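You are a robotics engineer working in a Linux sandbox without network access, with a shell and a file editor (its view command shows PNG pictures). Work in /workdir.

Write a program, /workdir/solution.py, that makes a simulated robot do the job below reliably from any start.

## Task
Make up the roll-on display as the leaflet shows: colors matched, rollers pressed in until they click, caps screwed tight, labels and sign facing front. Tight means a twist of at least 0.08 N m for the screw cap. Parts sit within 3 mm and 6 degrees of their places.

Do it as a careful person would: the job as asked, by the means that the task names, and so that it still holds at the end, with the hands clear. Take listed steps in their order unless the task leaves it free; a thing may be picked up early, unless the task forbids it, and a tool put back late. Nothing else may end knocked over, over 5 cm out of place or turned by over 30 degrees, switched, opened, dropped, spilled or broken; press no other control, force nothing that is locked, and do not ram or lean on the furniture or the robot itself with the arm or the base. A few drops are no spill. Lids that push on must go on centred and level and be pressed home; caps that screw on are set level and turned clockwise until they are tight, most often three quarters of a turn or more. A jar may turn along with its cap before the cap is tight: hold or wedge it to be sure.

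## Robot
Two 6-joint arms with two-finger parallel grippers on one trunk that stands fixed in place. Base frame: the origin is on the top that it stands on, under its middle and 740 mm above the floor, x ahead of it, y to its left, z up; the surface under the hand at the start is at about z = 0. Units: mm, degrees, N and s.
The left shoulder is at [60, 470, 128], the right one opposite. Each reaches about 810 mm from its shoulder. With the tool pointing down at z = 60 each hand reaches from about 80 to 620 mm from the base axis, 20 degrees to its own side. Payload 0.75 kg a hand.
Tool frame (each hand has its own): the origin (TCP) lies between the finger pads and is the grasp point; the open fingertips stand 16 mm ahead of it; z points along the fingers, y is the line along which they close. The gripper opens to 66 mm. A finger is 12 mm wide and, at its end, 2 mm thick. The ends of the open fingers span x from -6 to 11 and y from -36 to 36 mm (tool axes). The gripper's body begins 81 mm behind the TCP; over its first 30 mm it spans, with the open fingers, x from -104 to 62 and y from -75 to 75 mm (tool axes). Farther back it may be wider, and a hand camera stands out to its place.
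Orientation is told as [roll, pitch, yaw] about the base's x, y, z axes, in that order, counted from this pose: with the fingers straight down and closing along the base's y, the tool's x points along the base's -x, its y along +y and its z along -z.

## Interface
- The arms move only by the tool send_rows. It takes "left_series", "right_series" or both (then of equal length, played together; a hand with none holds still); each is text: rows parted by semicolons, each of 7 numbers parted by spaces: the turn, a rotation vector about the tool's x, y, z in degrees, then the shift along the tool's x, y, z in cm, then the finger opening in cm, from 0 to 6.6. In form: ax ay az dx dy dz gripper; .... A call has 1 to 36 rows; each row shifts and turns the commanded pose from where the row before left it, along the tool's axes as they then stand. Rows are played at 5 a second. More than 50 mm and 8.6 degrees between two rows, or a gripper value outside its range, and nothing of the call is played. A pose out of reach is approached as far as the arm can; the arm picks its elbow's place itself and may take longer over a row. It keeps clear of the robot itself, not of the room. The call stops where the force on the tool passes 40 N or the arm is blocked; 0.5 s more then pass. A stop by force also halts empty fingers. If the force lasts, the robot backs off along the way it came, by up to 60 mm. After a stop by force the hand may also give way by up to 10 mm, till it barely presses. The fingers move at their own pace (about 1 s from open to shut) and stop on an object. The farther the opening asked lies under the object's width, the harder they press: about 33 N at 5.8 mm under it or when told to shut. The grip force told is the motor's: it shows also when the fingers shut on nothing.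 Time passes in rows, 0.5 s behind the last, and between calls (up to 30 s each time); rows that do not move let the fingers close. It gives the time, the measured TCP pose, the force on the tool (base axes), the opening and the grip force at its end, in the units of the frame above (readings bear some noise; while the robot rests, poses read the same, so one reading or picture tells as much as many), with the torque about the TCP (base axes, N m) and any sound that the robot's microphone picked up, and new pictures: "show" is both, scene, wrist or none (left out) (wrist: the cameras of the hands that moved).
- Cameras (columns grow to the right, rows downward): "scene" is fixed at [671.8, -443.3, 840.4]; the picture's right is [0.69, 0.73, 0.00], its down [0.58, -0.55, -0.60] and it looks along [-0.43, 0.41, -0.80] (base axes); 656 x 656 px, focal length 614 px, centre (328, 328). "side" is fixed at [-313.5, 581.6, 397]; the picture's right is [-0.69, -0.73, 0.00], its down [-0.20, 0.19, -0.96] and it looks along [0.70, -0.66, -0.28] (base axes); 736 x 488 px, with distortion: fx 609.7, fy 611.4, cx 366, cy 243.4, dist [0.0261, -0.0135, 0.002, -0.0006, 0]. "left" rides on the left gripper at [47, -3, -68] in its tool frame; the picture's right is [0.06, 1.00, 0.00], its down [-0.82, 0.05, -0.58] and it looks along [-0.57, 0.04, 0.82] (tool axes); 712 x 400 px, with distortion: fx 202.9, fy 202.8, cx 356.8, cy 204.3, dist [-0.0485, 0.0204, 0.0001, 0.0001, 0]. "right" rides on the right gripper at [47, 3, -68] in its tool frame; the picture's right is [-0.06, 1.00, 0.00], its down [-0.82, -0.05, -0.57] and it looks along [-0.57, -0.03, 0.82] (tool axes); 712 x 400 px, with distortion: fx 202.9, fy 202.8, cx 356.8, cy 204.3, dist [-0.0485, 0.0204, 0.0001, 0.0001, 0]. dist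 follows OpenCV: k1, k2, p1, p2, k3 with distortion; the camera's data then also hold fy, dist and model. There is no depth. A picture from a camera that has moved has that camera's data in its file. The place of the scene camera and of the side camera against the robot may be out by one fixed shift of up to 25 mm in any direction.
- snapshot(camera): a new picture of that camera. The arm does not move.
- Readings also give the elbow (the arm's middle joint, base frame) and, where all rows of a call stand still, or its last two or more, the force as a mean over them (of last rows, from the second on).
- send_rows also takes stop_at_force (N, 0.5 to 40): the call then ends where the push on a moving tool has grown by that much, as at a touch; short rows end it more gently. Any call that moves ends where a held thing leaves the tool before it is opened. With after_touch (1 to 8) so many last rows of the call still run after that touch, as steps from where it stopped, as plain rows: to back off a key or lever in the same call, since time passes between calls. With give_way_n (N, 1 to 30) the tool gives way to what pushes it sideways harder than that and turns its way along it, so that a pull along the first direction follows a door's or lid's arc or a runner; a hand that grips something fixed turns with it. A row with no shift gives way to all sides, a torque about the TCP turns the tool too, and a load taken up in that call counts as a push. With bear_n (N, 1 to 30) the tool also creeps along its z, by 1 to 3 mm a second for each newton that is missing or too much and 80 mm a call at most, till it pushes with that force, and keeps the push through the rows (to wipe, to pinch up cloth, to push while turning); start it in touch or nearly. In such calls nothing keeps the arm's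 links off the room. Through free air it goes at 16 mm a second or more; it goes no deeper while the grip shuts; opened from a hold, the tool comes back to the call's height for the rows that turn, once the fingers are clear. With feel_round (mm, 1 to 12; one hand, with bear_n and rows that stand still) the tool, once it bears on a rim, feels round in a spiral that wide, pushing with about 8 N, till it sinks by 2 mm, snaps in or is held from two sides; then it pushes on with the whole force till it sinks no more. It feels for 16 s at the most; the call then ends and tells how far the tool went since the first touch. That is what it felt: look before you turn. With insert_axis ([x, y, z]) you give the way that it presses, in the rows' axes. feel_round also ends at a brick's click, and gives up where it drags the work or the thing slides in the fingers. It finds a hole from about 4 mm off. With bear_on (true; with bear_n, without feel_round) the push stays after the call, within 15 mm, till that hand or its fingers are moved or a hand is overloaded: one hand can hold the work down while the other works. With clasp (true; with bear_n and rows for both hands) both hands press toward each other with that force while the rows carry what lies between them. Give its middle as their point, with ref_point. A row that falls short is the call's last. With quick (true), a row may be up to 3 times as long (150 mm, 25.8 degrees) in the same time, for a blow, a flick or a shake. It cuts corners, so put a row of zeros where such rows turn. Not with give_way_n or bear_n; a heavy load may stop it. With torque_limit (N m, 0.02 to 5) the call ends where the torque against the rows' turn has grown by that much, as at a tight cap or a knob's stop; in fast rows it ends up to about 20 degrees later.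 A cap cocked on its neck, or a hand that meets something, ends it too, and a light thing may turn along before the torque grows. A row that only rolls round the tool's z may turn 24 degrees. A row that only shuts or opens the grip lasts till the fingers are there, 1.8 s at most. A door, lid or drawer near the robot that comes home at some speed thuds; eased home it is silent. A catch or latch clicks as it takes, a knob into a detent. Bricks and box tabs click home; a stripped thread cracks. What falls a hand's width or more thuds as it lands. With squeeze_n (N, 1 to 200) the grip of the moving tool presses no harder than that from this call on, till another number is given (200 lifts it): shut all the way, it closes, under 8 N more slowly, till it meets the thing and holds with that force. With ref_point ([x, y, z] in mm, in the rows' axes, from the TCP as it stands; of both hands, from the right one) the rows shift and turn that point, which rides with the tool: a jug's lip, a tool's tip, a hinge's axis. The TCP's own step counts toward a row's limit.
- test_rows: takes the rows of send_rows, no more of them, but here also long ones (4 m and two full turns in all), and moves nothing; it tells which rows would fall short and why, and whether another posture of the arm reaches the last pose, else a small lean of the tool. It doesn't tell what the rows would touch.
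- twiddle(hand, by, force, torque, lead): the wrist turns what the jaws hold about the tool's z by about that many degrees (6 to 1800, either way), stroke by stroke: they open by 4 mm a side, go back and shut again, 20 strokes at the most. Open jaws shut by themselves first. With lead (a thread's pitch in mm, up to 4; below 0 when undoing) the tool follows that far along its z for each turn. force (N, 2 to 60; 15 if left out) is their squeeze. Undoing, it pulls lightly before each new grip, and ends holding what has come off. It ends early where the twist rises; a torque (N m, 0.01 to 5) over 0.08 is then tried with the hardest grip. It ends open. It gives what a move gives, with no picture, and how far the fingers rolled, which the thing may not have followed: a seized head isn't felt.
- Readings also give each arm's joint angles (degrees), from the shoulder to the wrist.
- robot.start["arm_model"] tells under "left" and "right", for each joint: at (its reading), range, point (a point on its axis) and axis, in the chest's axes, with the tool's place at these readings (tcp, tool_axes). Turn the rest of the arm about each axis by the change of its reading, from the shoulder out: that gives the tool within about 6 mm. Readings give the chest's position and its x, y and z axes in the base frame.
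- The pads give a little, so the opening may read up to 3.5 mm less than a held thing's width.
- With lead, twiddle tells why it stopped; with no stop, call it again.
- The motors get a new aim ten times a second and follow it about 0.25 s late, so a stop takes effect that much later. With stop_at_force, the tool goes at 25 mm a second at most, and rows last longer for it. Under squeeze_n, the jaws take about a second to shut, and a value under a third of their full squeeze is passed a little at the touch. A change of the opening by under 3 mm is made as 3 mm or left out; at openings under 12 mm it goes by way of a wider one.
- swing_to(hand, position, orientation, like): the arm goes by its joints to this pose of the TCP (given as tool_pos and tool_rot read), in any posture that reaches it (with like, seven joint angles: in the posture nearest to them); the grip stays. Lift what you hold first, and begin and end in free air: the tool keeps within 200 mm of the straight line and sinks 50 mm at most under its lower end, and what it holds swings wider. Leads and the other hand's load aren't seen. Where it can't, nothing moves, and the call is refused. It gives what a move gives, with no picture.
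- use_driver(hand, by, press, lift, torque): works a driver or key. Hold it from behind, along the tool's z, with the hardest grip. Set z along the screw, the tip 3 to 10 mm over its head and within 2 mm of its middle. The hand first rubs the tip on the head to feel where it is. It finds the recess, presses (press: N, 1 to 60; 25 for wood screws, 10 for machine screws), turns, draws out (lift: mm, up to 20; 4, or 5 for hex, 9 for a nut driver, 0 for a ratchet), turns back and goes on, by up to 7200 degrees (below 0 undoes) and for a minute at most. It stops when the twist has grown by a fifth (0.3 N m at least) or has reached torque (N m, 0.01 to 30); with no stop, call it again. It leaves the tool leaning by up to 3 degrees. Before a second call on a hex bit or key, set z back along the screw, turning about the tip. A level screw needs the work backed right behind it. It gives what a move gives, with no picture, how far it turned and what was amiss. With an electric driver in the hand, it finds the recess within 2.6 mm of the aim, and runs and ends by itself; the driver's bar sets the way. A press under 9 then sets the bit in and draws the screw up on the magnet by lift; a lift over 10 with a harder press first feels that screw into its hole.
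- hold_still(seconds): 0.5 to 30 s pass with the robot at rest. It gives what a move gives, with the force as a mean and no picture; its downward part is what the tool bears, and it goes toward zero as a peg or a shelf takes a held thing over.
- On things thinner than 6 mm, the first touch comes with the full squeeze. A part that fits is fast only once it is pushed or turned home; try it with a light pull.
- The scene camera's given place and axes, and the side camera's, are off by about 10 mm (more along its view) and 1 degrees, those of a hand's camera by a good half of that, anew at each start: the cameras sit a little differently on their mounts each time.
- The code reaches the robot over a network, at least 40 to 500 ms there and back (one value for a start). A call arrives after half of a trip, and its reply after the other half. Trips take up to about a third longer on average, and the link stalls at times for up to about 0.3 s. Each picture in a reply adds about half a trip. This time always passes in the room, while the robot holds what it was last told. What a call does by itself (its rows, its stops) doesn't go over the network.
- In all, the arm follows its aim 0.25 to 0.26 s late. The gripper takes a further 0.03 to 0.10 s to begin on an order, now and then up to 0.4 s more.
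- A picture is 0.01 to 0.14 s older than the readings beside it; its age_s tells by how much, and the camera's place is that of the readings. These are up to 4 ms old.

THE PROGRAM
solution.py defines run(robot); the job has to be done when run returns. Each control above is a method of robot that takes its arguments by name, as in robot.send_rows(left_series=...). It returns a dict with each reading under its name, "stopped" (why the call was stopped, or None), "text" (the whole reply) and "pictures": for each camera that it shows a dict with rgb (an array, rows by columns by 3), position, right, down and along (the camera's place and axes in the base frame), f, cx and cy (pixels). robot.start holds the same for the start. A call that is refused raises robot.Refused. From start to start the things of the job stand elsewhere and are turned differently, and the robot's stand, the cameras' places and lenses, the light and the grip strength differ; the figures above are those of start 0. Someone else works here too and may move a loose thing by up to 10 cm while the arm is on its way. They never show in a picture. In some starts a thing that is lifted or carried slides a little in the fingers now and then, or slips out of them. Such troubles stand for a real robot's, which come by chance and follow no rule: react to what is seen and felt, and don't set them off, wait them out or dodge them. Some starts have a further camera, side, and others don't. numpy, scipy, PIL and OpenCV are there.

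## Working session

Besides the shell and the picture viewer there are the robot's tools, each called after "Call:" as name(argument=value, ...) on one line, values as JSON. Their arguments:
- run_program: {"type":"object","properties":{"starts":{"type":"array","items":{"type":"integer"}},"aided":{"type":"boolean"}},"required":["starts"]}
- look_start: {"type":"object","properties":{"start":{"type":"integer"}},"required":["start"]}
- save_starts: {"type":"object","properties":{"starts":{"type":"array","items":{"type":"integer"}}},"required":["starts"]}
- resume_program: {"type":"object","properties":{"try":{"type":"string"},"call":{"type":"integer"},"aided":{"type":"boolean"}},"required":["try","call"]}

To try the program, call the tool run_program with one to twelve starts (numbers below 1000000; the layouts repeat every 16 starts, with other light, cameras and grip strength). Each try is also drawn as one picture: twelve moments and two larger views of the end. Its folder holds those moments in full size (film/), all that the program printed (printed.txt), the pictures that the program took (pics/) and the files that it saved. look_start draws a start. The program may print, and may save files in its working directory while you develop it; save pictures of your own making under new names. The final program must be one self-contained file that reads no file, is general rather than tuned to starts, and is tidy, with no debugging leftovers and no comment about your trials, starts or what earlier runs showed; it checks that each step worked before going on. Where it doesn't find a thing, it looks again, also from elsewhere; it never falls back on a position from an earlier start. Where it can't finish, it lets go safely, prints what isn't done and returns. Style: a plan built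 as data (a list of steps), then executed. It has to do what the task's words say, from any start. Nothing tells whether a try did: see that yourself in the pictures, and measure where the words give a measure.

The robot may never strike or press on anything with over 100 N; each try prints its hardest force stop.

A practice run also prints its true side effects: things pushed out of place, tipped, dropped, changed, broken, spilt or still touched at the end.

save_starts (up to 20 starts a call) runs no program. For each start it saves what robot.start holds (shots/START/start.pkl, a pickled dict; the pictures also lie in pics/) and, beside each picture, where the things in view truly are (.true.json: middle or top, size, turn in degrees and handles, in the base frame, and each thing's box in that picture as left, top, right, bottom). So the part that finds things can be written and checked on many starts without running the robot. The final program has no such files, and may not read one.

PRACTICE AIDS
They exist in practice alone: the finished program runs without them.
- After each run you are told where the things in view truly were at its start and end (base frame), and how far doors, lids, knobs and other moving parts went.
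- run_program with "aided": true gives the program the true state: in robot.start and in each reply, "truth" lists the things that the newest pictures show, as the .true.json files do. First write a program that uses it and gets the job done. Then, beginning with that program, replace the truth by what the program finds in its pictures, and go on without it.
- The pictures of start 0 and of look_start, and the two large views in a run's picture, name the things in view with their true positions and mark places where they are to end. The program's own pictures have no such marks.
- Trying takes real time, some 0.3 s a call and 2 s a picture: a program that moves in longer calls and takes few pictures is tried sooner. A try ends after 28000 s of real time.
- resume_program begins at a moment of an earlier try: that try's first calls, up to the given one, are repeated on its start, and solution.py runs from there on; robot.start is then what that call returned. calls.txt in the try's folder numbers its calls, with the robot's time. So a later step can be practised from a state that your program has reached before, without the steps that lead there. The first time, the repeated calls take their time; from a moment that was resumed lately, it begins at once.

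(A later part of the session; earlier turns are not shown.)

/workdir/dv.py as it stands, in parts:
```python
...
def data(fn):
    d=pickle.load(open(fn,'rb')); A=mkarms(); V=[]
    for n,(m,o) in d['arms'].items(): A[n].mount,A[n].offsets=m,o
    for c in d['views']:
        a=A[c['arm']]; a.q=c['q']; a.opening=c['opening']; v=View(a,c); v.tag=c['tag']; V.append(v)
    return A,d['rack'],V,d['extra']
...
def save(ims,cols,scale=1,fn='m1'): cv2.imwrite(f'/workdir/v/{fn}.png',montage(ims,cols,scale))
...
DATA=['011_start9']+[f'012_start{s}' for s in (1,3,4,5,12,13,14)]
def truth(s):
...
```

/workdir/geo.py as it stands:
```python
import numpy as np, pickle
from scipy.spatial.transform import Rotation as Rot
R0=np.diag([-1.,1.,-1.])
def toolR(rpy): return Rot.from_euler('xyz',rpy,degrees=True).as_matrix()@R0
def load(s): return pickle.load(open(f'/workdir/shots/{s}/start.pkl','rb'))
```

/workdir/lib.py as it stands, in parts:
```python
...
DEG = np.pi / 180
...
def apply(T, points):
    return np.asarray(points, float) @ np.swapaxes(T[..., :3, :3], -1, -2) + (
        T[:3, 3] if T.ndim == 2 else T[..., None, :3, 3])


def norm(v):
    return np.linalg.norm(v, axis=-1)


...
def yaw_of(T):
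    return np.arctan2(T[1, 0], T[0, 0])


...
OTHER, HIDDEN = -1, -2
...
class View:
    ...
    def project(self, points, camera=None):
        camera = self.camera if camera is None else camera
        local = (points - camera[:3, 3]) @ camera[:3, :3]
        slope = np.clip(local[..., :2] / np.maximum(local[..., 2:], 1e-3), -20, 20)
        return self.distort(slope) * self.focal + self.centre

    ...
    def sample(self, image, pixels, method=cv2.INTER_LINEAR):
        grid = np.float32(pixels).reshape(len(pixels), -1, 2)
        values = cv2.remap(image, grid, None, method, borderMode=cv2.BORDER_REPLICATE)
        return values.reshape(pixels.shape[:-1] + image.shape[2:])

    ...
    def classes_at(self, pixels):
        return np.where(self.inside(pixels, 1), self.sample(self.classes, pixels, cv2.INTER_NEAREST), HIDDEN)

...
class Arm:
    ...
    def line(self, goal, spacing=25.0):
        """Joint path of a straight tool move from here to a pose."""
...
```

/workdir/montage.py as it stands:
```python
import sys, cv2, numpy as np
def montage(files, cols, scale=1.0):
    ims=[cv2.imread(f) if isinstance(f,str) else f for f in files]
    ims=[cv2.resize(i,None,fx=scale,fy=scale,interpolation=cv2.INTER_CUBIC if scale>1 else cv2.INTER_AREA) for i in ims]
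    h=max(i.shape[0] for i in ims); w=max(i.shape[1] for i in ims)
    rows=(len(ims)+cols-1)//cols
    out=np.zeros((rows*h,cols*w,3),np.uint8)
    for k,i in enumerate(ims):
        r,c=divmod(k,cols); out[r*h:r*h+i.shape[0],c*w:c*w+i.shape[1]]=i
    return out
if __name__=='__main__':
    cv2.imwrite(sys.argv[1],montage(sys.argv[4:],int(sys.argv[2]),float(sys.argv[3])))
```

```bash
cd /workdir && cat src/30_parts.py src/40_arm.py
```

```text
# ---------------------------------------------------------------------------- shapes of the parts
# A part's frame lies in the middle of its foot, z up as it stands in the display, its front to -x.

class Turned:
    """A round part whose colored body is a stack of cylinders (radius, bottom, top)."""

    def __init__(self, stack, height, ball=None):
        self.stack, self.height, self.ball = np.array(stack, float), height, ball
        self.radius = self.stack[:, 0].max()
        self.colored_middle = self.stack[-1, 2] / 2

    @staticmethod
    def ring(count):
        angles = np.arange(count) * 2 * np.pi / count
        return np.stack([np.cos(angles), np.sin(angles), 0 * angles], 1)

    def faces(self, eye):
        return [np.vstack([self.ring(12) * r + Z * z for z in (low, high)]) for r, low, high in self.stack]

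    def hits(self, eye, points):
        rays, hit = points - eye, False
        a, b = dot(rays[:, :2], rays[:, :2]) + 1e-9, rays[:, :2] @ eye[:2]
        for r, *heights in self.stack:
            square = b * b - a * (eye[:2] @ eye[:2] - r * r)
            root = np.sqrt(np.abs(square))
            ends = np.sort((np.array(heights)[:, None] - eye[2]) / (rays[:, 2] + 1e-9), 0)
            hit = hit | ((square > 0) & (np.maximum((-b - root) / a, ends[0]) < np.minimum((-b + root) / a, ends[1])))
        return hit

    def outline(self, eye):
        """Points of the colored outline as seen from the eye, with its direction and outward."""
        ring, rows = self.ring(40), []
        for r, low, high in self.stack:
            for z, end in ((low, -1), (high, 1)):
                rows.append((ring * r + Z * z, np.cross(Z, ring), ring * r + Z * end * (high - low) / 2))
            if norm(eye[:2]) > 1.1 * r and high - low > 3:
                heights = np.arange(low + 1.5, high - 1, 1.3)[:, None] * Z
                for side in (1, -1):
                    out = rot(Z * (np.arctan2(eye[1], eye[0]) + side * np.arccos(r / norm(eye[:2])))) @ X
                    rows.append((heights + out * r, 0 * heights + Z, 0 * heights + out))
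        points, along, away = (np.vstack(column) for column in zip(*rows))
        outward = unit(np.cross(along, points - eye))
        outward *= np.sign(dot(outward, away))[:, None]
        seen = ~self.hits(eye, points + .12 * outward)
        if self.ball:
            rays, middle = unit(points - eye), Z * (self.height - self.ball) - eye
            seen &= (norm(np.cross(rays, middle)) > self.ball + .7) | (rays @ middle > norm(points - eye))
        return points[seen], along[seen], outward[seen]


class Bottle:
    """A square bottle with a colored label on each side."""
    height, radius, colored_middle, logo = 76.0, 15.0, 39.0, 46.5
    sides = spin(Z, np.arange(4) * np.pi / 2)
    label = np.array([(-15.1, y, z) for y, z in ((-13, 22), (13, 22), (13, 56), (-13, 56))])
    edges = edge_points(list(zip(label, np.roll(label, -1, 0), (10, 12, 10, 12), (-Z, Y, Z, -Y))))

    def facing(self, eye, least):
        return [side for side in self.sides if unit(apply(inv(side), eye) - self.label.mean(0))[0] < -least]

    def faces(self, eye):
        return [apply(side, self.label) for side in self.facing(eye, .1)]

    def outline(self, eye):
        points, along, outward = self.edges
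        rows = [(apply(s, points), apply(s, along), apply(s, outward)) for s in self.facing(eye, .17)]
        return [np.vstack(column) for column in zip(*rows, [np.zeros((0, 3))] * 3)]


SHAPES = {'bottle': Bottle(),
          'plug': Turned(((7.4, .3, 9), (9.4, 9, 10.5), (8.7, 10.5, 21)), 27, ball=7),
          'cap': Turned(((13.5, 0, 34),), 34)}


def resting(kind, x, y, heading, lying, floor=0.0):
    """Pose of a part that stands, or lies with its top toward the heading, centred over (x, y)."""
    shape = SHAPES[kind]
    if not lying:
        return standing(x, y, heading, floor)
    dip = 4 * DEG if kind == 'plug' else 0
    return (standing(x, y, heading, floor + shape.radius - 4 * np.sin(dip)) @ spin(Y, np.pi / 2 + dip)
            @ shift(z=-shape.height / 2))


def middle_of(kind, T):
    return apply(T, Z * SHAPES[kind].height / 2)


def is_lying(T):
    return abs(T[2, 2]) < .6


def overlap(view, kind, color, T):
    """How well a pose matches the color in a view (0 to 1), and the pixels that say so."""
    local = apply(inv(T), view.eye)
    if (T[:3, 3] - view.eye) @ view.camera[:3, 2] < 25:
        return 0, 0
    faces = [view.project(apply(T, face)) for face in SHAPES[kind].faces(local)]
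    if not faces:
        return 0, 0
    pixels = np.vstack(faces)
    margin = 2 + .15 * np.ptp(pixels, axis=0).min()
    (x0, y0), (x1, y1) = np.int32(np.clip([pixels.min(0) - margin, pixels.max(0) + margin + 1], 0, view.size))
    if x1 <= x0 or y1 <= y0:
        return 0, 0
    classes = view.classes[y0:y1, x0:x1]
    drawn = np.zeros(classes.shape, np.uint8)
    for face in faces:
        corners = face.mean(0) + (face - face.mean(0)) * (1 - .45 / max(norm(face - face.mean(0)).mean(), 1))
        cv2.fillConvexPoly(drawn, cv2.convexHull(np.int32((corners - (x0, y0)) * 16)), 1, shift=4)
    drawn, seen = (drawn > 0) & (classes != HIDDEN), classes == color
    return (drawn & seen).sum() / max((drawn | seen).sum(), 1), drawn.sum()


def agreement(views, kind, color, T):
    """Overlap in the better views; a part may be hidden behind another one in the rest."""
    scores = np.array([overlap(view, kind, color, T) for view in views], float).reshape(-1, 2)
    scores = scores[scores[:, 1] >= 25]
    if not len(scores):
        return 0.0
    weights = np.sqrt(scores[:, 1]) * (.15 + scores[:, 0])
    return weights @ scores[:, 0] / (weights.sum() + 1.5)


def measure_outline(view, kind, color, T, reach):
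    """Where the part's colored outline is found in a view, within reach mm of the pose."""
    points, along, outward = SHAPES[kind].outline(apply(inv(T), view.eye))
    if len(points):
        camera = inv(T) @ view.camera
        pixels, normals, width = view.normals(points, along, outward, camera)
        span = int(np.clip(reach * np.median(width), 2, 30)) + 3
        steps = np.arange(-span, span + 1.0)
        own = view.classes_at(pixels[:, None] + normals[:, None] * steps[:, None]) == color
        sums = np.cumsum(np.pad(own, ((0, 0), (1, 0))), 1)
        drop = 2 * sums[:, 3:-3] - sums[:, :-6] - sums[:, 6:]
        offsets = steps[3:-2] - .5
        best = (drop - .9 * np.abs(offsets) / span).argmax(1)
        found, strength = view.find_edges(pixels + normals * offsets[best][:, None], normals, 1.5, 0)
        good = ((drop[np.arange(len(best)), best] >= 2) & (strength > 2) & view.inside(found)
                & (view.classes_at(found + 2 * normals) != HIDDEN) & (view.classes_at(found - 2 * normals) == color))
        return points[good], found[good], normals[good]
    return points, np.zeros((0, 2)), np.zeros((0, 2))


ON_TABLE = np.array([.4 * DEG, .4 * DEG, 25 * DEG, 15, 15, .4])


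def fit_pose(views, measure, T, frame, spread, reaches=(5, 2.5, 1.2, 1)):
    """Move a pose about a frame, within a spread, till its edges lie on those that are measured.

    Gives the pose and the number of edge points that agree with it.
    """
    def moved(v):
        return frame @ exp6(v) @ inv(frame) @ T

    change, count = np.zeros(6), 0
    for reach in reaches:
        seen = [(view, *measure(view, moved(change), reach)) for view in views]
        if sum(len(s[1]) for s in seen) < 8:
            return T, 0

        def misfit(v):
            now = moved(v)
            return np.concatenate([dot(view.project(apply(now, points)) - found, normals) / .6
                                   for view, points, found, normals in seen] + [np.repeat(v / spread / 3, 9)])

        change, errors, _ = solve(misfit, change, POSE_SCALE, 1, 2)
        count = (np.abs(errors[:-54]) < 2).sum()
    return moved(change), count


def fit_part(views, kind, color, T, spread=ON_TABLE, frame=None, reaches=(5, 2.5, 1.2, 1)):
    frame = pose(place=middle_of(kind, T)) if frame is None else frame
    return fit_pose(views, lambda view, now, reach: measure_outline(view, kind, color, now, reach),
                    T, frame, spread, reaches)


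def best_views(views, kind, color, T, count):
    scores = [np.prod(np.power(overlap(view, kind, color, T), (1, .5))) for view in views]
    return [views[i] for i in np.argsort(scores)[::-1][:count] if scores[i] > 0]


def color_blobs(view, color):
    mask = cv2.morphologyEx(np.uint8(view.classes == color), cv2.MORPH_CLOSE, np.ones((3, 3), np.uint8))
    _, _, stats, middles = cv2.connectedComponentsWithStats(mask)
    return [(middle, area) for middle, area in zip(middles[1:], stats[1:, 4]) if area >= 20]


def search_part(views, kind, color, floors, allowed, ways=(False, True)):
    """The best-matching pose of a part at rest, and its score.

    floors(x, y) tells the height of what a part would rest on; allowed(place) limits the search.
    """
    shape, guesses = SHAPES[kind], []
    for view in views:
        for (pixel, area), lying, floor in itertools.product(color_blobs(view, color), ways, floors.heights):
            place = view.on_plane(pixel, floor + (shape.radius if lying else shape.colored_middle))
            if kind == 'bottle':
                place += unit((place - view.eye) * [1, 1, 0]) * (-8 if lying else 12)
            if floors(place) == floor and allowed(place) and norm(place - view.eye) < 560:
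                T = resting(kind, *place[:2], np.arctan2(*(place - view.eye)[1::-1]), lying, floor)
                score, pixels = overlap(view, kind, color, T)
                if score > .15 and .3 < area / pixels < 2.5:
                    guesses.append((np.sqrt(area) * score, T, lying, floor))
    tried, rough = [], []
    for _, T, lying, floor in sorted(guesses, key=lambda g: -g[0]):
        place = middle_of(kind, T)
        if not any(lying == way and norm(place - other) < 9 for other, way in tried):
            tried.append((place, lying))
            rough.append((agreement(views, kind, color, T), T, lying, floor))
    best = (None, 0.0)
    for score, T, lying, floor in sorted(rough, key=lambda g: -g[0])[:5]:
        if score < .45 * best[1]:
            break
        near, place = best_views(views, kind, color, T, 5), middle_of(kind, T)
        headings = np.arange(0, 360 if lying else 90 if kind == 'bottle' else 1, 22.5) * DEG
        options = sorted((resting(kind, *place[:2], heading, lying, floor) for heading in headings),
                         key=lambda option: -agreement(near, kind, color, option))
        for option in options[:3 if lying and kind != 'cap' else 1]:
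            option, _ = fit_part(near, kind, color, option)
            score = agreement(views, kind, color, option)
            if score > best[1] and allowed(middle_of(kind, option)):
                best = (option, score)
    return best


# ---------------------------------------------------------------------------- arms

OPEN = 66.0
SAG = np.array([0, 1.1, .62, 2, 2.7, 0]) * DEG
FRICTION = np.array([.2, .52, .46, .16, .27, .22]) * DEG
LOAD_FRICTION = np.array([0, .48, 0, 0, 0, 0]) * DEG
STILL = np.array([.05, .07, .07, .15, .12, .2]) * DEG


class Arm:
    """One arm: its readings, its calibration, and moves that allow for sag and friction."""

    def __init__(self, robot, name):
        self.robot, self.name = robot, name
        self.side = 1 if name == 'left' else -1
        self.signs = np.array([-self.side, 1, 1, -self.side, 1, -self.side])
        self.shoulder = np.array([60, 470 * self.side, 128.0])
        self.offsets, self.trim = np.zeros(6), np.zeros(6)
        self.read(robot.start)
        along = unit(np.array([-.5736, .0344 * self.side, .8184]))
        down = unit(np.cross(along, [.06 * self.side, .998, 0]))
        self.nominal_mount = pose(np.stack([np.cross(down, along), down, along], 1),
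                                  (47, -2.85 * self.side, -68.5))
        self.mount = self.nominal_mount
        self.aim, self.grip = None, OPEN
        self.held, self.grasp = None, None

    def read(self, reply):
        """Take the readings over; the told tool pose refines the rounded joint angles."""
        self.reply, self.opening = reply, reply[self.name + '_opening']
        q = np.array(reply[self.name + '_joint angles'])[[0, 1, 3, 4, 5, 6]] * DEG * self.signs
        frames = link_frames(self.shoulder, q)
        told = Rotation.from_euler('xyz', reply[self.name + '_tool_rot'], degrees=True).as_matrix()
        error = np.r_[Rotation.from_matrix(told @ FINGERS_DOWN @ frames[6, :3, :3].T).as_rotvec(),
                      reply[self.name + '_tool_pos'] - frames[6, :3, 3]]
        weight = np.array([573] * 3 + [10] * 3)
        self.q = q + np.linalg.lstsq(np.vstack([jacobian(frames) * weight[:, None], 573 * np.eye(6)]),
                                     np.r_[error * weight, np.zeros(6)], rcond=None)[0]

    def frames(self, q):
        return link_frames(self.shoulder, q + self.offsets)

    def fk(self, q):
        return self.frames(q)[..., 6, :, :]

    def ik(self, T, near=None):
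        q = joint_angles(self.shoulder, T, None if near is None else near + self.offsets) - self.offsets
        return np.where(((q > JOINT_LOW) & (q < JOINT_HIGH)).all(-1, keepdims=True), q, np.nan)

    @property
    def tool(self):
        return self.fk(self.q)

    def look(self):
        self.read(self.robot.send_rows(**{self.name + '_series': f'0 0 0 0 0 0 {self.grip / 10:.3f}'},
                                       show='wrist'))
        return View(self, self.reply['pictures'][self.name])

    def lead(self, q, heading):
        """How far each joint's aim must lie beyond q for the joint to come to rest there."""
        frames = self.frames(q)
        joints = frames[:6, :3, 3]
        axes = jacobian(frames)[:3].T
        load = sum(share * dot(np.cross(frames[k, :3, 3] - joints, -Z), axes) * (np.arange(6) < k)
                   for k, share in ((2, .3), (4, .25), (5, .45))) / 300
        return -SAG * load + self.trim + heading * (FRICTION + LOAD_FRICTION * np.abs(load))

    def swing(self, aim):
        """Go to a joint aim by an absolute command, which makes the commanded pose known."""
        T = link_frames(self.shoulder, aim)[6]
        R = T[:3, :3] @ FINGERS_DOWN
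        yaw = np.arctan2(R[1, 0], R[0, 0])
        rest = rot(-Z * yaw) @ R
        angles = [np.arctan2(-rest[1, 2], rest[1, 1]), np.arctan2(-rest[2, 0], rest[0, 0]), yaw]
        self.read(self.robot.swing_to(hand=self.name, position=T[:3, 3].tolist(),
                                      orientation=np.degrees(angles).tolist(),
                                      like=np.insert(aim * self.signs / DEG, 2, 0).tolist()))
        self.aim = None if self.reply['stopped'] else aim

    def play(self, aims, pace=30.0, **options):
        """Send the commanded pose through joint aims, at most pace mm a row."""
        if self.aim is None:
            self.swing(self.q + self.lead(self.q, 0))
            if self.aim is None:
                raise Trouble(f'the {self.name} arm is blocked')
        path = [self.aim]
        for aim in aims:
            ends = link_frames(self.shoulder, np.linspace(path[-1], aim, 9))[:, 6]
            steps = log6(inv(ends[:-1]) @ ends[1:])
            count = 8 * max(norm(steps[:, 3:]).max() / pace, norm(steps[:, :3]).max() / (7.5 * DEG),
                            np.abs(aim - path[-1]).max() / (8 * 9 * DEG))
            path += list(np.linspace(path[-1], aim, int(count) + 2)[1:])
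        poses = link_frames(self.shoulder, np.array(path))[:, 6]
        rows = [' '.join(f'{v:.5f}' for v in (*step[:3] / DEG, *step[3:] / 10, self.grip / 10))
                for step in log6(inv(poses[:-1]) @ poses[1:])]
        self.aim = None
        for first in range(0, len(rows), 36):
            self.read(self.robot.send_rows(**{self.name + '_series': ';'.join(rows[first:first + 36])},
                                           **options))
            if self.reply['stopped']:
                raise Trouble(f'the {self.name} arm was stopped: {self.reply["stopped"]}')
        self.aim = path[-1]

    def follow(self, path, pace=30.0):
        """Move the joints through a path in free air."""
        aims, last = [], self.q
        for q in path:
            heading = np.sign(q - last) * (np.abs(q - last) > STILL)
            if np.abs(q - last).max() > 1.5 * DEG:
                aims.append(last + self.lead(last, .7 * heading))
            aims.append(q + self.lead(q, heading))
            last = q
        self.play(aims, pace)
        self.trim += .12 * np.clip(last - self.q, -.4 * DEG, .4 * DEG)

    def line(self, goal, spacing=25.0):
        """Joint path of a straight tool move from here to a pose."""
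        step, path = log6(inv(self.tool) @ goal), [self.q]
        count = int(max(norm(step[3:]) / spacing, norm(step[:3]) / (10 * DEG))) + 1
        for k in range(count):
            path.append(self.ik(self.tool @ exp6(step * (k + 1) / count), path[-1]))
            if np.isnan(path[-1]).any():
                raise Trouble(f'the {self.name} arm cannot reach along its line')
        return path[1:]

    def move(self, goal, pace=20.0):
        self.follow(self.line(goal), pace)

    def settle(self, goal, across=.8, along=2.0, point=(0, 0, 0), tries=8):
        """Correct the tool's pose until a point on it is right, level and in height."""
        for _ in range(tries):
            error = apply(goal, point) - apply(self.tool, point)
            turn = norm(log6(inv(self.tool) @ goal)[:3])
            if norm(error[:2]) < across and abs(error[2]) < along and turn < .8 * DEG:
                return
            self.move(goal)

    def fingers(self, opening, squeeze=200):
        self.grip = opening
        self.read(self.robot.send_rows(**{self.name + '_series': f'0 0 0 0 0 0 {opening / 10:.3f}'},
                                       squeeze_n=squeeze))
```

```bash
cd /workdir && cat src/50_room.py exp/head.py exp/e2.py exp/r2.py dv.py build.py
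```

```text
# ---------------------------------------------------------------------------- clearance

def block(T, low, high, rounding=0.0):
    """An obstacle: a box in a frame, its upright edges rounded."""
    return T @ pose(place=np.add(low, high) / 2), np.subtract(high, low) / 2, rounding


def hand_balls(opening):
    """Balls (x, y, z, radius) that cover the hand; those of its body include a margin."""
    slices = ((15, -2, 8.5, 1.3, 1.3), (9, -4.3, 9.8, 3, 2.4), (2, -6.8, 11.2, 4.8, 3.5),
              (-8, -10.5, 13.3, 7.5, 5.2), (-21, -15, 16, 11, 7.5), (-36, -22, 27, 14, 11),
              (-52, -29, 36, 15, 14), (-70, -30, 37, 17, 16))
    fingers = [(x, s * (opening / 2 + y), z, r) for z, low, high, y, r in slices
               for x in np.linspace(low + r, high - r, 3) for s in (1, -1)]
    body = [(x, y, -96, 22) for x in (-30, -4, 21, 47) for y in (-60, -30, 0, 30, 60)]
    return np.array(fingers + body + [(47, 0, -73, 18), (-77, 0, -108, 35), (-50, 0, -125, 35),
                                      (0, 0, -140, 45), (0, 0, -200, 50)], float)


def clearance(balls, obstacles):
    """Least gap between the obstacles and each set of balls."""
    flat = balls.reshape(-1, 4)
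    gaps = np.full(len(flat), 60.0)
    for T, half, rounding in obstacles:
        local = np.abs((flat[:, :3] - T[:3, 3]) @ T[:3, :3]) - half
        near = np.flatnonzero((local[:, 0] < 110) & (local[:, 1] < 110) & (local[:, 2] < 110))
        level, upright = local[near, :2] + rounding, local[near, 2]
        level = norm(np.maximum(level, 0)) + np.minimum(level.max(1), 0) - rounding
        gap = np.hypot(np.maximum(level, 0), np.maximum(upright, 0)) + np.minimum(np.maximum(level, upright), 0)
        gaps[near] = np.minimum(gaps[near], gap - flat[near, 3])
    return gaps.reshape(balls.shape[:-1]).min(-1)


def carried(T, balls):
    places = apply(T, balls[:, :3])
    return np.concatenate([places, np.broadcast_to(balls[:, 3:], places.shape[:-1] + (1,))], -1)


def arm_clearance(arm, q, opening, obstacles, load=None):
    """Least gap of arm, hand and load (balls in the tool's frame) for each set of joint angles."""
    frames = arm.frames(q)
    hand = carried(frames[..., 6, :, :], hand_balls(opening) if load is None
                   else np.vstack([hand_balls(opening), load]))
    links = np.concatenate([
        carried(frames[..., 1, :, :], np.array([(0, 0, 200, 55), (0, 0, 300, 60.0)])),
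        carried(frames[..., 2, :, :], np.array([(0, 0, z, 50.0) for z in (0, 80, 160, 240)]))], -2)
    base = [block(standing(*arm.shoulder[:2]), (-105, -105, -50), (105, 105, 22), 55),
            block(standing(*arm.shoulder[:2]), (-68, -68, 0), (68, 68, 190), 40)]
    return np.minimum(clearance(hand, obstacles + base), clearance(links, obstacles))


def find_route(arm, goal, obstacles, load=None, wanted=18.0):
    """Joint path to a goal: direct where that is clear, else the shortest by lifted waypoints."""
    def gaps(q):
        return arm_clearance(arm, q, max(arm.grip, arm.opening), obstacles, load)

    def lifted(q, height):
        return arm.ik(shift(z=height) @ arm.fk(q), q)

    def clear(points):
        path = np.vstack([np.linspace(a, b, int(np.abs(b - a).max() / (2.5 * DEG)) + 2)
                          for a, b in zip(points, points[1:])])
        places = arm.fk(path)[:, :3, 3]
        needed = np.minimum(wanted, np.minimum(ends[0] - 1 + .15 * norm(places - places[0]),
                                               ends[1] - 1 + .15 * norm(places - places[-1])))
        return (gaps(path) >= needed).all()

    start, ends = arm.q, gaps(np.array([arm.q, goal]))
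    middle = (start + goal) / 2
    starts, goals = ([[]] + [[lifted(q, h)] for h in (35, 80, 140)] for q in (start, goal))
    middles = [[]] + [[np.r_[middle[0], lean * DEG, bend * DEG, middle[3:]]]
                      for lean, bend in ((15, 65), (5, 90), (-10, 100), (-10, 75), (0, 115))]
    routes = [np.array([start, *a, *b, *c, goal]) for a in starts for b in middles for c in goals]
    routes = [r for r in routes if not np.isnan(r).any()]
    for route in sorted(routes, key=lambda r: norm(np.diff(r, axis=0) * [2, 2, 2, .5, .7, .3]).sum()):
        if clear(route):
            return list(route[1:])
    raise Trouble(f'no clear way for the {arm.name} arm')

import sys, pickle, time; sys.path.insert(0,'/workdir')
from dev import Rec
np.set_printoptions(precision=2,suppress=True,linewidth=200)
OUT=open('out.txt','w')
def P(*a): print(*a,file=OUT,flush=True)
def room(rack=None):
    I=np.eye(4); x=470 if rack is None else rack[0,3]+155
    return [block(I,(-500,-900,-100),(900,900,0)),block(I,(-500,-900,0),(900,-615,900)),block(I,(-70,-55,0),(55,55,900),50),
      block(standing(x,0)@spin(Y,20*DEG),(0,-350,0),(60,280,340)),block(I,(40,-130,0),(600,520,80)),block(I,(320,-490,0),(600,-180,150))]
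def go(a,T,rack=None):
    obs=room(rack)
    for k in range(12):
        q=a.ik(T)
        if not np.isnan(q).any(): break
        T=T.copy(); T[:3,3]+=15*unit((a.shoulder-T[:3,3])*[1,1,0])
    else: P('unreach',T[:3,3]); return False
    c=arm_clearance(a,q,66,obs)
    if c<3: P('tight',a.name,T[:3,3],c,q/DEG); return False
    a.follow(find_route(a,q,obs)); return True
def park(a): go(a,tool_pose((300,450*a.side,270)))
def setup(robot):
    arms=[Arm(robot,n) for n in('left','right')]; views=[]; fv=[]; sight=[]; rack=None
    for a in arms: park(a)
    for a in arms:
        s=a.side; own=[]
        for x,y,t,g in ((410,380,12,25),(280,380,0,45),(140,210,-10,66),(150,40,-10,66),(280,130,0,66),(410,130,12,66)):
            a.grip=g
            if go(a,tool_pose((x,y*s,235),0,t*DEG)): own.append(a.look())
        fit_mount(a,own); fv+=own; views+=own
        for v in own:
            v.update(); f=spot_rack(v)
            c=f and camera_from_rack(v,f[1],(8,4,2.5,2))
            if c: sight.append((v,*c)); rack=f[0]
        P(a.name,log6(inv(a.nominal_mount)@a.mount),len(sight),rack[:2,3])
        for (x,y,z,yaw,t,r) in ((0,90,150,0,0,0),(-10,80,160,-70,0,0),(-70,40,170,0,30,0),(-40,90,170,-60,30,0),(-120,40,140,-45,50,0),(-20,150,180,-20,0,-25),(-20,100,170,0,0,20),(-30,130,170,170,-15,0)):
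            if not go(a,tool_pose((rack[0,3]+x,y*s+max(0,rack[1,3]*s)*s,z),yaw*s*DEG,t*DEG,r*s*DEG),rack): continue
            v=a.look(); views.append(v); f=spot_rack(v)
            c=f and camera_from_rack(v,f[1],(8,4,2.5,2))
            if c: sight.append((v,*c))
            else: P(a.name,'no rack',x,y,bool(f))
        park(a)
    t=time.time(); rack=calibrate(arms,rack,sight,fv); P('cal',time.time()-t,len(sight),rack[:3,3],yaw_of(rack)/DEG)
    for a in arms: p=log6(inv(a.nominal_mount)@a.mount); P(p[:3]/DEG,p[3:],a.offsets/DEG,a.trim/DEG)
    for v in views: v.update()
    e=np.array([log6(inv(rack@c)@v.camera) for v,c,w in sight]); P('rms',e[:,:3].std(0)/DEG,e[:,3:].std(0))
    return arms,rack,views
def dump(fn,arms,rack,views,extra=None):
    pickle.dump(dict(rack=rack,arms={a.name:(a.mount,a.offsets) for a in arms},extra=extra,views=[dict(arm=v.arm.name,q=v.q,opening=v.opening,rgb=v.rgb,f=v.focal[0],fy=v.focal[1],cx=v.centre[0]+.5,cy=v.centre[1]+.5,dist=v.distortion,tag=getattr(v,'tag',None)) for v in views]),open(fn,'wb'))
def run(robot):
    t=time.time(); arms,rack,views=setup(robot); dump('data.pkl',arms,rack,views); P('wall',time.time()-t)
import json,glob,pickle,os
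from lib import *
from montage import montage
import geo
np.set_printoptions(precision=2,suppress=True,linewidth=200)
class _R: start=geo.load(0)
def mkarms(): return {n:Arm(_R,n) for n in('left','right')}
def pics(run,cal=None):
    A=mkarms(); out=[]
    for f in sorted(glob.glob(f'/workdir/runs/{run}/pics/*.json'),key=lambda f:int(os.path.basename(f).split('_')[0])):
        n=f.split('_')[-1][:-5]
        if n not in A: continue
        c=json.load(open(f)); c['rgb']=cv2.imread(f[:-5]+'.png')[...,::-1]; a=A[n]
        u,_,v=np.linalg.svd(np.stack([c['right'],c['down'],c['along']],1))
        a.q=joint_angles(a.shoulder,pose(u@v,c['position'])@inv(a.nominal_mount))
        if cal: p=np.array(cal[n],float); a.mount=a.nominal_mount@exp6(np.r_[p[:3]*DEG,p[3:6]]); a.offsets=p[6:]*DEG
        v=View(a,c); v.tag=os.path.basename(f)[:-5]; out.append(v)
    return A,out
def data(fn):
    d=pickle.load(open(fn,'rb')); A=mkarms(); V=[]
    for n,(m,o) in d['arms'].items(): A[n].mount,A[n].offsets=m,o
    for c in d['views']:
        a=A[c['arm']]; a.q=c['q']; a.opening=c['opening']; v=View(a,c); v.tag=c['tag']; V.append(v)
    return A,d['rack'],V,d['extra']
def ortho(v,z,x0,x1,y0,y1,k,F=np.eye(4),grid=50):
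    xs=np.arange(x1,x0,-1/k); ys=np.arange(y1,y0,-1/k)
    P=apply(F,np.stack([*np.meshgrid(xs,ys,indexing='ij'),np.full((len(xs),len(ys)),z)],-1))
    im=np.ascontiguousarray(cv2.remap(v.rgb,v.project(P).astype(np.float32),None,cv2.INTER_CUBIC)[...,::-1])
    if grid:
        for x in np.arange(np.ceil(x0/grid)*grid,x1,grid):
            r=int(round((x1-x)*k)); im[min(r,len(im)-1),::4]=(255,255,0); cv2.putText(im,f'{x:g}',(0,r),0,.35,(0,255,255))
        for y in np.arange(np.ceil(y0/grid)*grid,y1,grid):
            c=int(round((y1-y)*k)); im[::4,min(c,im.shape[1]-1)]=(255,255,0); cv2.putText(im,f'{y:g}',(c,10),0,.35,(0,255,255))
    return im
def save(ims,cols,scale=1,fn='m1'): cv2.imwrite(f'/workdir/v/{fn}.png',montage(ims,cols,scale))
CAL0=dict(left=[-.36,0,.14,.36,-.98,-.07,-.19,-.01,.3,1.09,-.73,.92],right=[-.2,-.13,-.1,1.92,-1.16,3.45,-.15,-.1,.2,.9,-1.17,1.75])
DATA=['011_start9']+[f'012_start{s}' for s in (1,3,4,5,12,13,14)]
def truth(s):
    T={}
    for f in glob.glob(f'/workdir/shots/{s%16}/pics/*.true.json')+glob.glob(f'/workdir/shots/{s%16+16}/pics/*.true.json'):
        for t in json.load(open(f))['things']: T[(t['name'],round(t['centre'][0]/8),round(t['centre'][1]/8))]=t
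    out=[]
    for t in T.values():
        if not any(o['name']==t['name'] and norm(np.subtract(o['centre'],t['centre']))<10 for o in out): out.append(t)
    return out
import sys,glob
src=''.join(open(f).read() for f in sorted(glob.glob('/workdir/src/*.py')))
open('/workdir/lib.py','w').write(src)
for f in sys.argv[1:]: src+='\n\n'+open(f).read()
open('/workdir/solution.py','w').write(src.rstrip()+'\n')
```

View /workdir/start0/pics/000_scene.png

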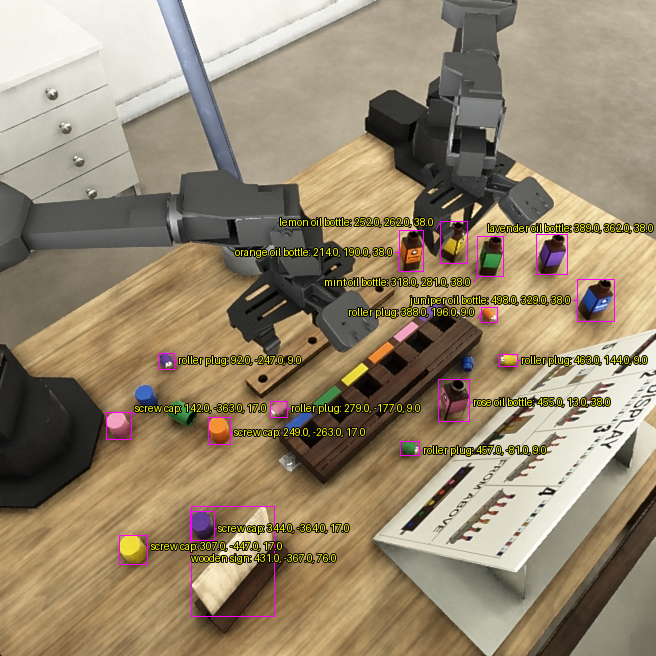

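View /workdir/start0/pics/000_side.png

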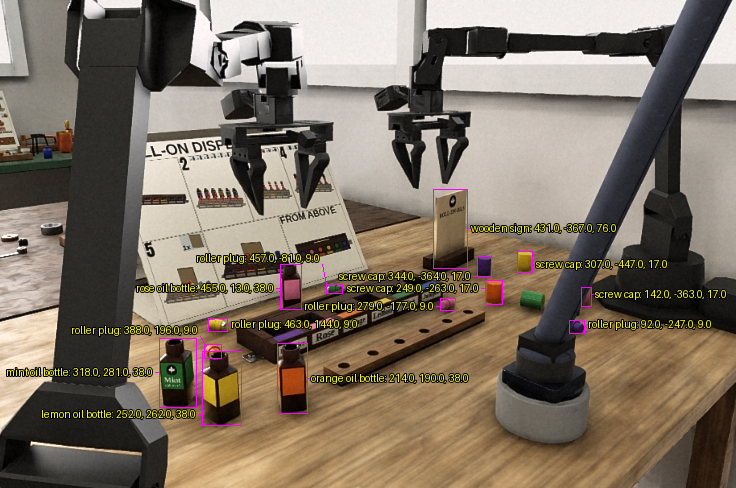

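```bash
cd /workdir && cat c3.py dev.py; ls runs; ls runs/012_start1; nproc; python3 - <<'E'
from dv import *
for t in truth(0): print(t)
E
```

```text
from dv import *
import time,sys
class Floors:
    heights=(0,8,30)
    def __init__(s,rack): s.r=inv(rack)
    def __call__(s,p):
        x,y,_=apply(s.r,p)
        if not(RACK_FRONT<x<RACK_BACK and abs(y)<RACK_HALF): return 0
        return 8 if abs(x)<16 and abs(POCKET_Y-y).min()<16 else 30
res={}
for run in DATA:
    A,rack,V,_=data(f'runs/{run}/data.pkl'); s=int(run.split('start')[1]); tr=truth(s); t0=time.time(); out=[]; res[run]={}
    for kind in SHAPES:
        for c in range(6):
            T,sc=search_part(V,kind,c,Floors(rack),lambda p:0<p[0]<620 and abs(p[1])<560)
            if T is None: out.append(f'{kind}{c} NONE'); continue
            m=middle_of(kind,T); res[run][kind,c]=T
            t=min((t for t in tr if kind in t['name'] and(kind!='bottle' or COLORS[c] in t['name'])),key=lambda t:norm(m-t['centre'])); e=m-t['centre']
            ex=f" y{(yaw_of(T)/DEG-t['yaw']+45)%90-45:.0f}" if kind=='bottle' else ''
            out.append(f"{kind[0]}{c}{'L' if is_lying(T) else ''} {sc:.2f} "+(f"({e[0]:.0f},{e[1]:.0f},{e[2]:.0f}){ex}" if norm(e)<12 else f'??{m.round()}'))
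    print(run,round(time.time()-t0,1),' | '.join(out))
pickle.dump(res,open('c3.pkl','wb'))
import pickle, numpy as np
from scipy.spatial.transform import Rotation as Rot
R0=np.diag([-1.,1.,-1.])
def toolR(rpy): return Rot.from_euler('xyz',rpy,degrees=True).as_matrix()@R0
def rpy(R): return Rot.from_matrix(R@R0).as_euler('xyz',degrees=True)
class Rec:
    """wraps robot, logs every call"""
    def __init__(s,robot,fn='log.pkl'):
        s.r=robot; s.start=robot.start; s.Refused=robot.Refused; s.f=open(fn,'wb'); s.n=0
        pickle.dump(('start',{},robot.start),s.f); s.f.flush()
    def __getattr__(s,name):
        def call(**k):
            try: r=getattr(s.r,name)(**k)
            except s.Refused as e:
                pickle.dump((name,k,{'refused':str(e)}),s.f); s.f.flush(); raise
            pickle.dump((name,k,r),s.f); s.f.flush(); return r
        return call
def readlog(fn):
    out=[]
    with open(fn,'rb') as f:
        while True:
            try: out.append(pickle.load(f))
            except EOFError: break
    return out
002_start9
004_start0
005_start0
006_start0
006_start10
006_start6
007_start0
007_start6
008_start0
009_start0
010_start0
011_start9
012_start1
012_start12
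012_start13
012_start14
012_start3
012_start4
012_start5
012_start7
calls.txt
data.pkl
film
film.png
out.txt
pics
printed.txt
solution.py
2
{'name': 'lavender oil bottle', 'centre': [389.0, 362.0, 38.0], 'size': [30.0, 30.0, 76.0], 'yaw': -126.0, 'tilt': 0, 'foot_top_z': [0.0, 76.0], 'box': [520, 125, 585, 165]}
{'name': 'rose oil bottle', 'centre': [455.0, 13.0, 38.0], 'size': [30.0, 30.0, 76.0], 'yaw': -28.0, 'tilt': 0, 'foot_top_z': [0.0, 76.0], 'box': [292, 158, 323, 199]}
{'name': 'orange oil bottle', 'centre': [214.0, 190.0, 38.0], 'size': [30.0, 30.0, 76.0], 'yaw': 60.0, 'tilt': 0, 'foot_top_z': [0.0, 76.0], 'box': [447, -64, 518, -12]}
{'name': 'lemon oil bottle', 'centre': [252.0, 262.0, 38.0], 'size': [30.0, 30.0, 76.0], 'yaw': 94.0, 'tilt': 0, 'foot_top_z': [0.0, 76.0], 'box': [499, -31, 600, 33]}
{'name': 'mint oil bottle', 'centre': [318.0, 281.0, 38.0], 'size': [30.0, 30.0, 76.0], 'yaw': -136.0, 'tilt': 0, 'foot_top_z': [0.0, 76.0], 'box': [490, 65, 560, 109]}
{'name': 'juniper oil bottle', 'centre': [498.0, 329.0, 38.0], 'size': [30.0, 30.0, 76.0], 'yaw': 65.0, 'tilt': 0, 'foot_top_z': [0.0, 76.0]}
{'name': 'wooden sign', 'centre': [431.0, -367.0, 76.0], 'size': [110.0, 6.0, 140.0], 'yaw': -83.0, 'tilt': 0, 'foot_top_z': [6.0, 146.0], 'box': [-309, 119, 98, 203]}
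{'name': 'roller plug', 'centre': [92.0, -247.0, 9.0], 'size': [19.0, 19.0, 27.0], 'yaw': 52.0, 'tilt': 94, 'foot_top_z': [-3.0, 21.0]}
{'name': 'screw cap', 'centre': [344.0, -364.0, 17.0], 'size': [27.0, 27.0, 34.0], 'yaw': -128.0, 'tilt': 0, 'foot_top_z': [0.0, 34.0], 'box': [-128, 39, 10, 91]}
{'name': 'roller plug', 'centre': [279.0, -177.0, 9.0], 'size': [19.0, 19.0, 27.0], 'yaw': -29.0, 'tilt': 94, 'foot_top_z': [-3.0, 21.0], 'box': [103, 5, 144, 34]}
{'name': 'screw cap', 'centre': [142.0, -363.0, 17.0], 'size': [27.0, 27.0, 34.0], 'yaw': -100.0, 'tilt': 0, 'foot_top_z': [0.0, 34.0]}
{'name': 'roller plug', 'centre': [388.0, 196.0, 9.0], 'size': [19.0, 19.0, 27.0], 'yaw': -7.0, 'tilt': 94, 'foot_top_z': [-1.0, 20.0], 'box': [424, 124, 440, 143]}
{'name': 'screw cap', 'centre': [249.0, -263.0, 17.0], 'size': [27.0, 27.0, 34.0], 'yaw': -86.0, 'tilt': 0, 'foot_top_z': [0.0, 34.0], 'box': [-208, -162, 16, -22]}
{'name': 'roller plug', 'centre': [463.0, 144.0, 9.0], 'size': [19.0, 19.0, 27.0], 'yaw': -138.0, 'tilt': 94, 'foot_top_z': [-1.0, 20.0], 'box': [384, 171, 398, 186]}
{'name': 'screw cap', 'centre': [307.0, -447.0, 17.0], 'size': [27.0, 27.0, 34.0], 'yaw': -125.0, 'tilt': 0, 'foot_top_z': [0.0, 34.0], 'box': [-378, -75, -208, 8]}
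{'name': 'roller plug', 'centre': [457.0, -81.0, 9.0], 'size': [19.0, 19.0, 27.0], 'yaw': 33.0, 'tilt': 94, 'foot_top_z': [-1.0, 20.0]}
```

```bash
cd /workdir && ls shots | tr '\n' ' '; python3 - <<'E'
from dv import *
import collections
for s in range(16):
    tr=truth(s); c=collections.Counter((t['name'].split()[-1],t['tilt']) for t in tr)
    print(s,dict(c))
st=geo.load(0)
print(st['arm_model']['right'])
E
```

```text
0 1 10 1000 11 12 13 14 15 16 17 18 19 2 20 21 22 23 24 25 26 27 28 29 3 30 31 4 41 5 54321 57 6 7 8 9 0 {('bottle', 0): 6, ('sign', 0): 1, ('plug', 94): 5, ('cap', 0): 4}
1 {('bottle', 0): 6, ('sign', 0): 1, ('plug', 94): 5, ('cap', 0): 3, ('cap', 90): 1}
2 {('bottle', 0): 6, ('sign', 0): 1, ('plug', 94): 5, ('cap', 0): 4}
3 {('bottle', 0): 6, ('sign', 0): 1, ('plug', 94): 5, ('cap', 0): 2, ('cap', 90): 2}
4 {('bottle', 0): 6, ('sign', 0): 1, ('plug', 94): 5, ('cap', 0): 3, ('cap', 90): 1}
5 {('bottle', 0): 6, ('sign', 0): 1, ('plug', 94): 5, ('cap', 0): 3, ('cap', 90): 1}
6 {('bottle', 0): 6, ('sign', 0): 1, ('plug', 94): 5, ('cap', 0): 4}
7 {('bottle', 0): 6, ('sign', 0): 1, ('plug', 94): 5, ('cap', 0): 2, ('cap', 90): 2}
8 {('bottle', 0): 6, ('sign', 0): 1, ('plug', 94): 5, ('cap', 90): 1, ('cap', 0): 3}
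9 {('bottle', 0): 6, ('sign', 0): 1, ('plug', 94): 4, ('cap', 0): 2, ('plug', 0): 1, ('cap', 90): 2}
10 {('bottle', 0): 6, ('sign', 0): 1, ('plug', 94): 5, ('cap', 0): 3, ('cap', 90): 1}
11 {('bottle', 0): 6, ('sign', 0): 1, ('plug', 94): 5, ('cap', 0): 2, ('cap', 90): 2}
12 {('bottle', 0): 6, ('sign', 0): 1, ('plug', 94): 5, ('cap', 0): 3, ('cap', 90): 1}
13 {('bottle', 0): 6, ('sign', 0): 1, ('plug', 94): 5, ('cap', 90): 3, ('cap', 0): 1}
14 {('bottle', 0): 6, ('sign', 0): 1, ('plug', 94): 5, ('cap', 0): 2, ('cap', 90): 2}
15 {('bottle', 0): 6, ('sign', 0): 1, ('plug', 94): 5, ('cap', 0): 3, ('cap', 90): 1}
{'at': [50.27, 8.1, 0.0, 81.27, 0.1, 91.21, 50.09], 'range': [[-175.0, 175.0], [-104.0, 70.0], [0.0, 0.0], [2.0, 178.0], [-175.0, 175.0], [-105.0, 126.0], [-175.0, 175.0]], 'point': [[60.0, -470.0, -48.0], [60.0, -470.0, 0.0], [60.0, -470.0, 0.0], [124.7, -392.2, 288.7], [252.5, -238.4, 290.8], [316.4, -161.4, 291.9], [315.6, -162.1, 187.2]], 'axis': [[0.0, 0.0, 1.0], [-0.7691, 0.6392, 0.0], [0.0, 0.0, 0.0], [-0.7691, 0.6392, 0.0], [0.6391, 0.769, 0.011], [-0.7691, 0.6391, 0.0018], [-0.0078, -0.0066, -0.9999]], 'slides': [False, False, False, False, False, False, False], 'tcp': [314.9, -162.8, 92.2], 'tool_axes': [[-1.0, -0.0023, 0.007], [-0.0024, 1.0, -0.0066], [-0.007, -0.0066, -1.0]]}
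```

```bash
cd /workdir && cat > t1.py <<'E'
from dv import *
ims=[]
for run in DATA:
    A,rack,V,_=data(f'runs/{run}/data.pkl')
    # mosaic: per pixel nearest unobstructed view
    k=.62; xs=np.arange(660,0,-1/k); ys=np.arange(400,-400,-1/k)
    Pn=np.stack([*np.meshgrid(xs,ys,indexing='ij'),np.zeros((len(xs),len(ys)))],-1)
    best=np.full(Pn.shape[:2],1e9); im=np.zeros(Pn.shape,np.uint8)
    for v in V:
        px=v.project(Pn); ok=(v.classes_at(px)!=HIDDEN)&((Pn-v.eye)@v.camera[:3,2]>20)
        d=norm((Pn-v.eye)[...,:2])/v.eye[2]+np.where(ok,0,1e9); m=d<best; best[m]=d[m]; im[m]=v.sample(v.rgb,px)[m]
    im=np.ascontiguousarray(im[...,::-1])
    for dx,col in((0,(255,255,0)),(161,(0,0,255)),(-126,(0,255,0))):
        a,b=apply(rack,[(dx,176,0),(dx,-176,0)]); cv2.line(im,(int((400-a[1])*k),int((660-a[0])*k)),(int((400-b[1])*k),int((660-b[0])*k)),col,1)
    cv2.putText(im,f'{run} {rack[0,3]:.0f} {rack[1,3]:.0f} {yaw_of(rack)/DEG:.1f}',(5,15),0,.5,(0,255,255)); ims.append(im)
save(ims,3)
E
python3 t1.py
```

```text
(no output)
```

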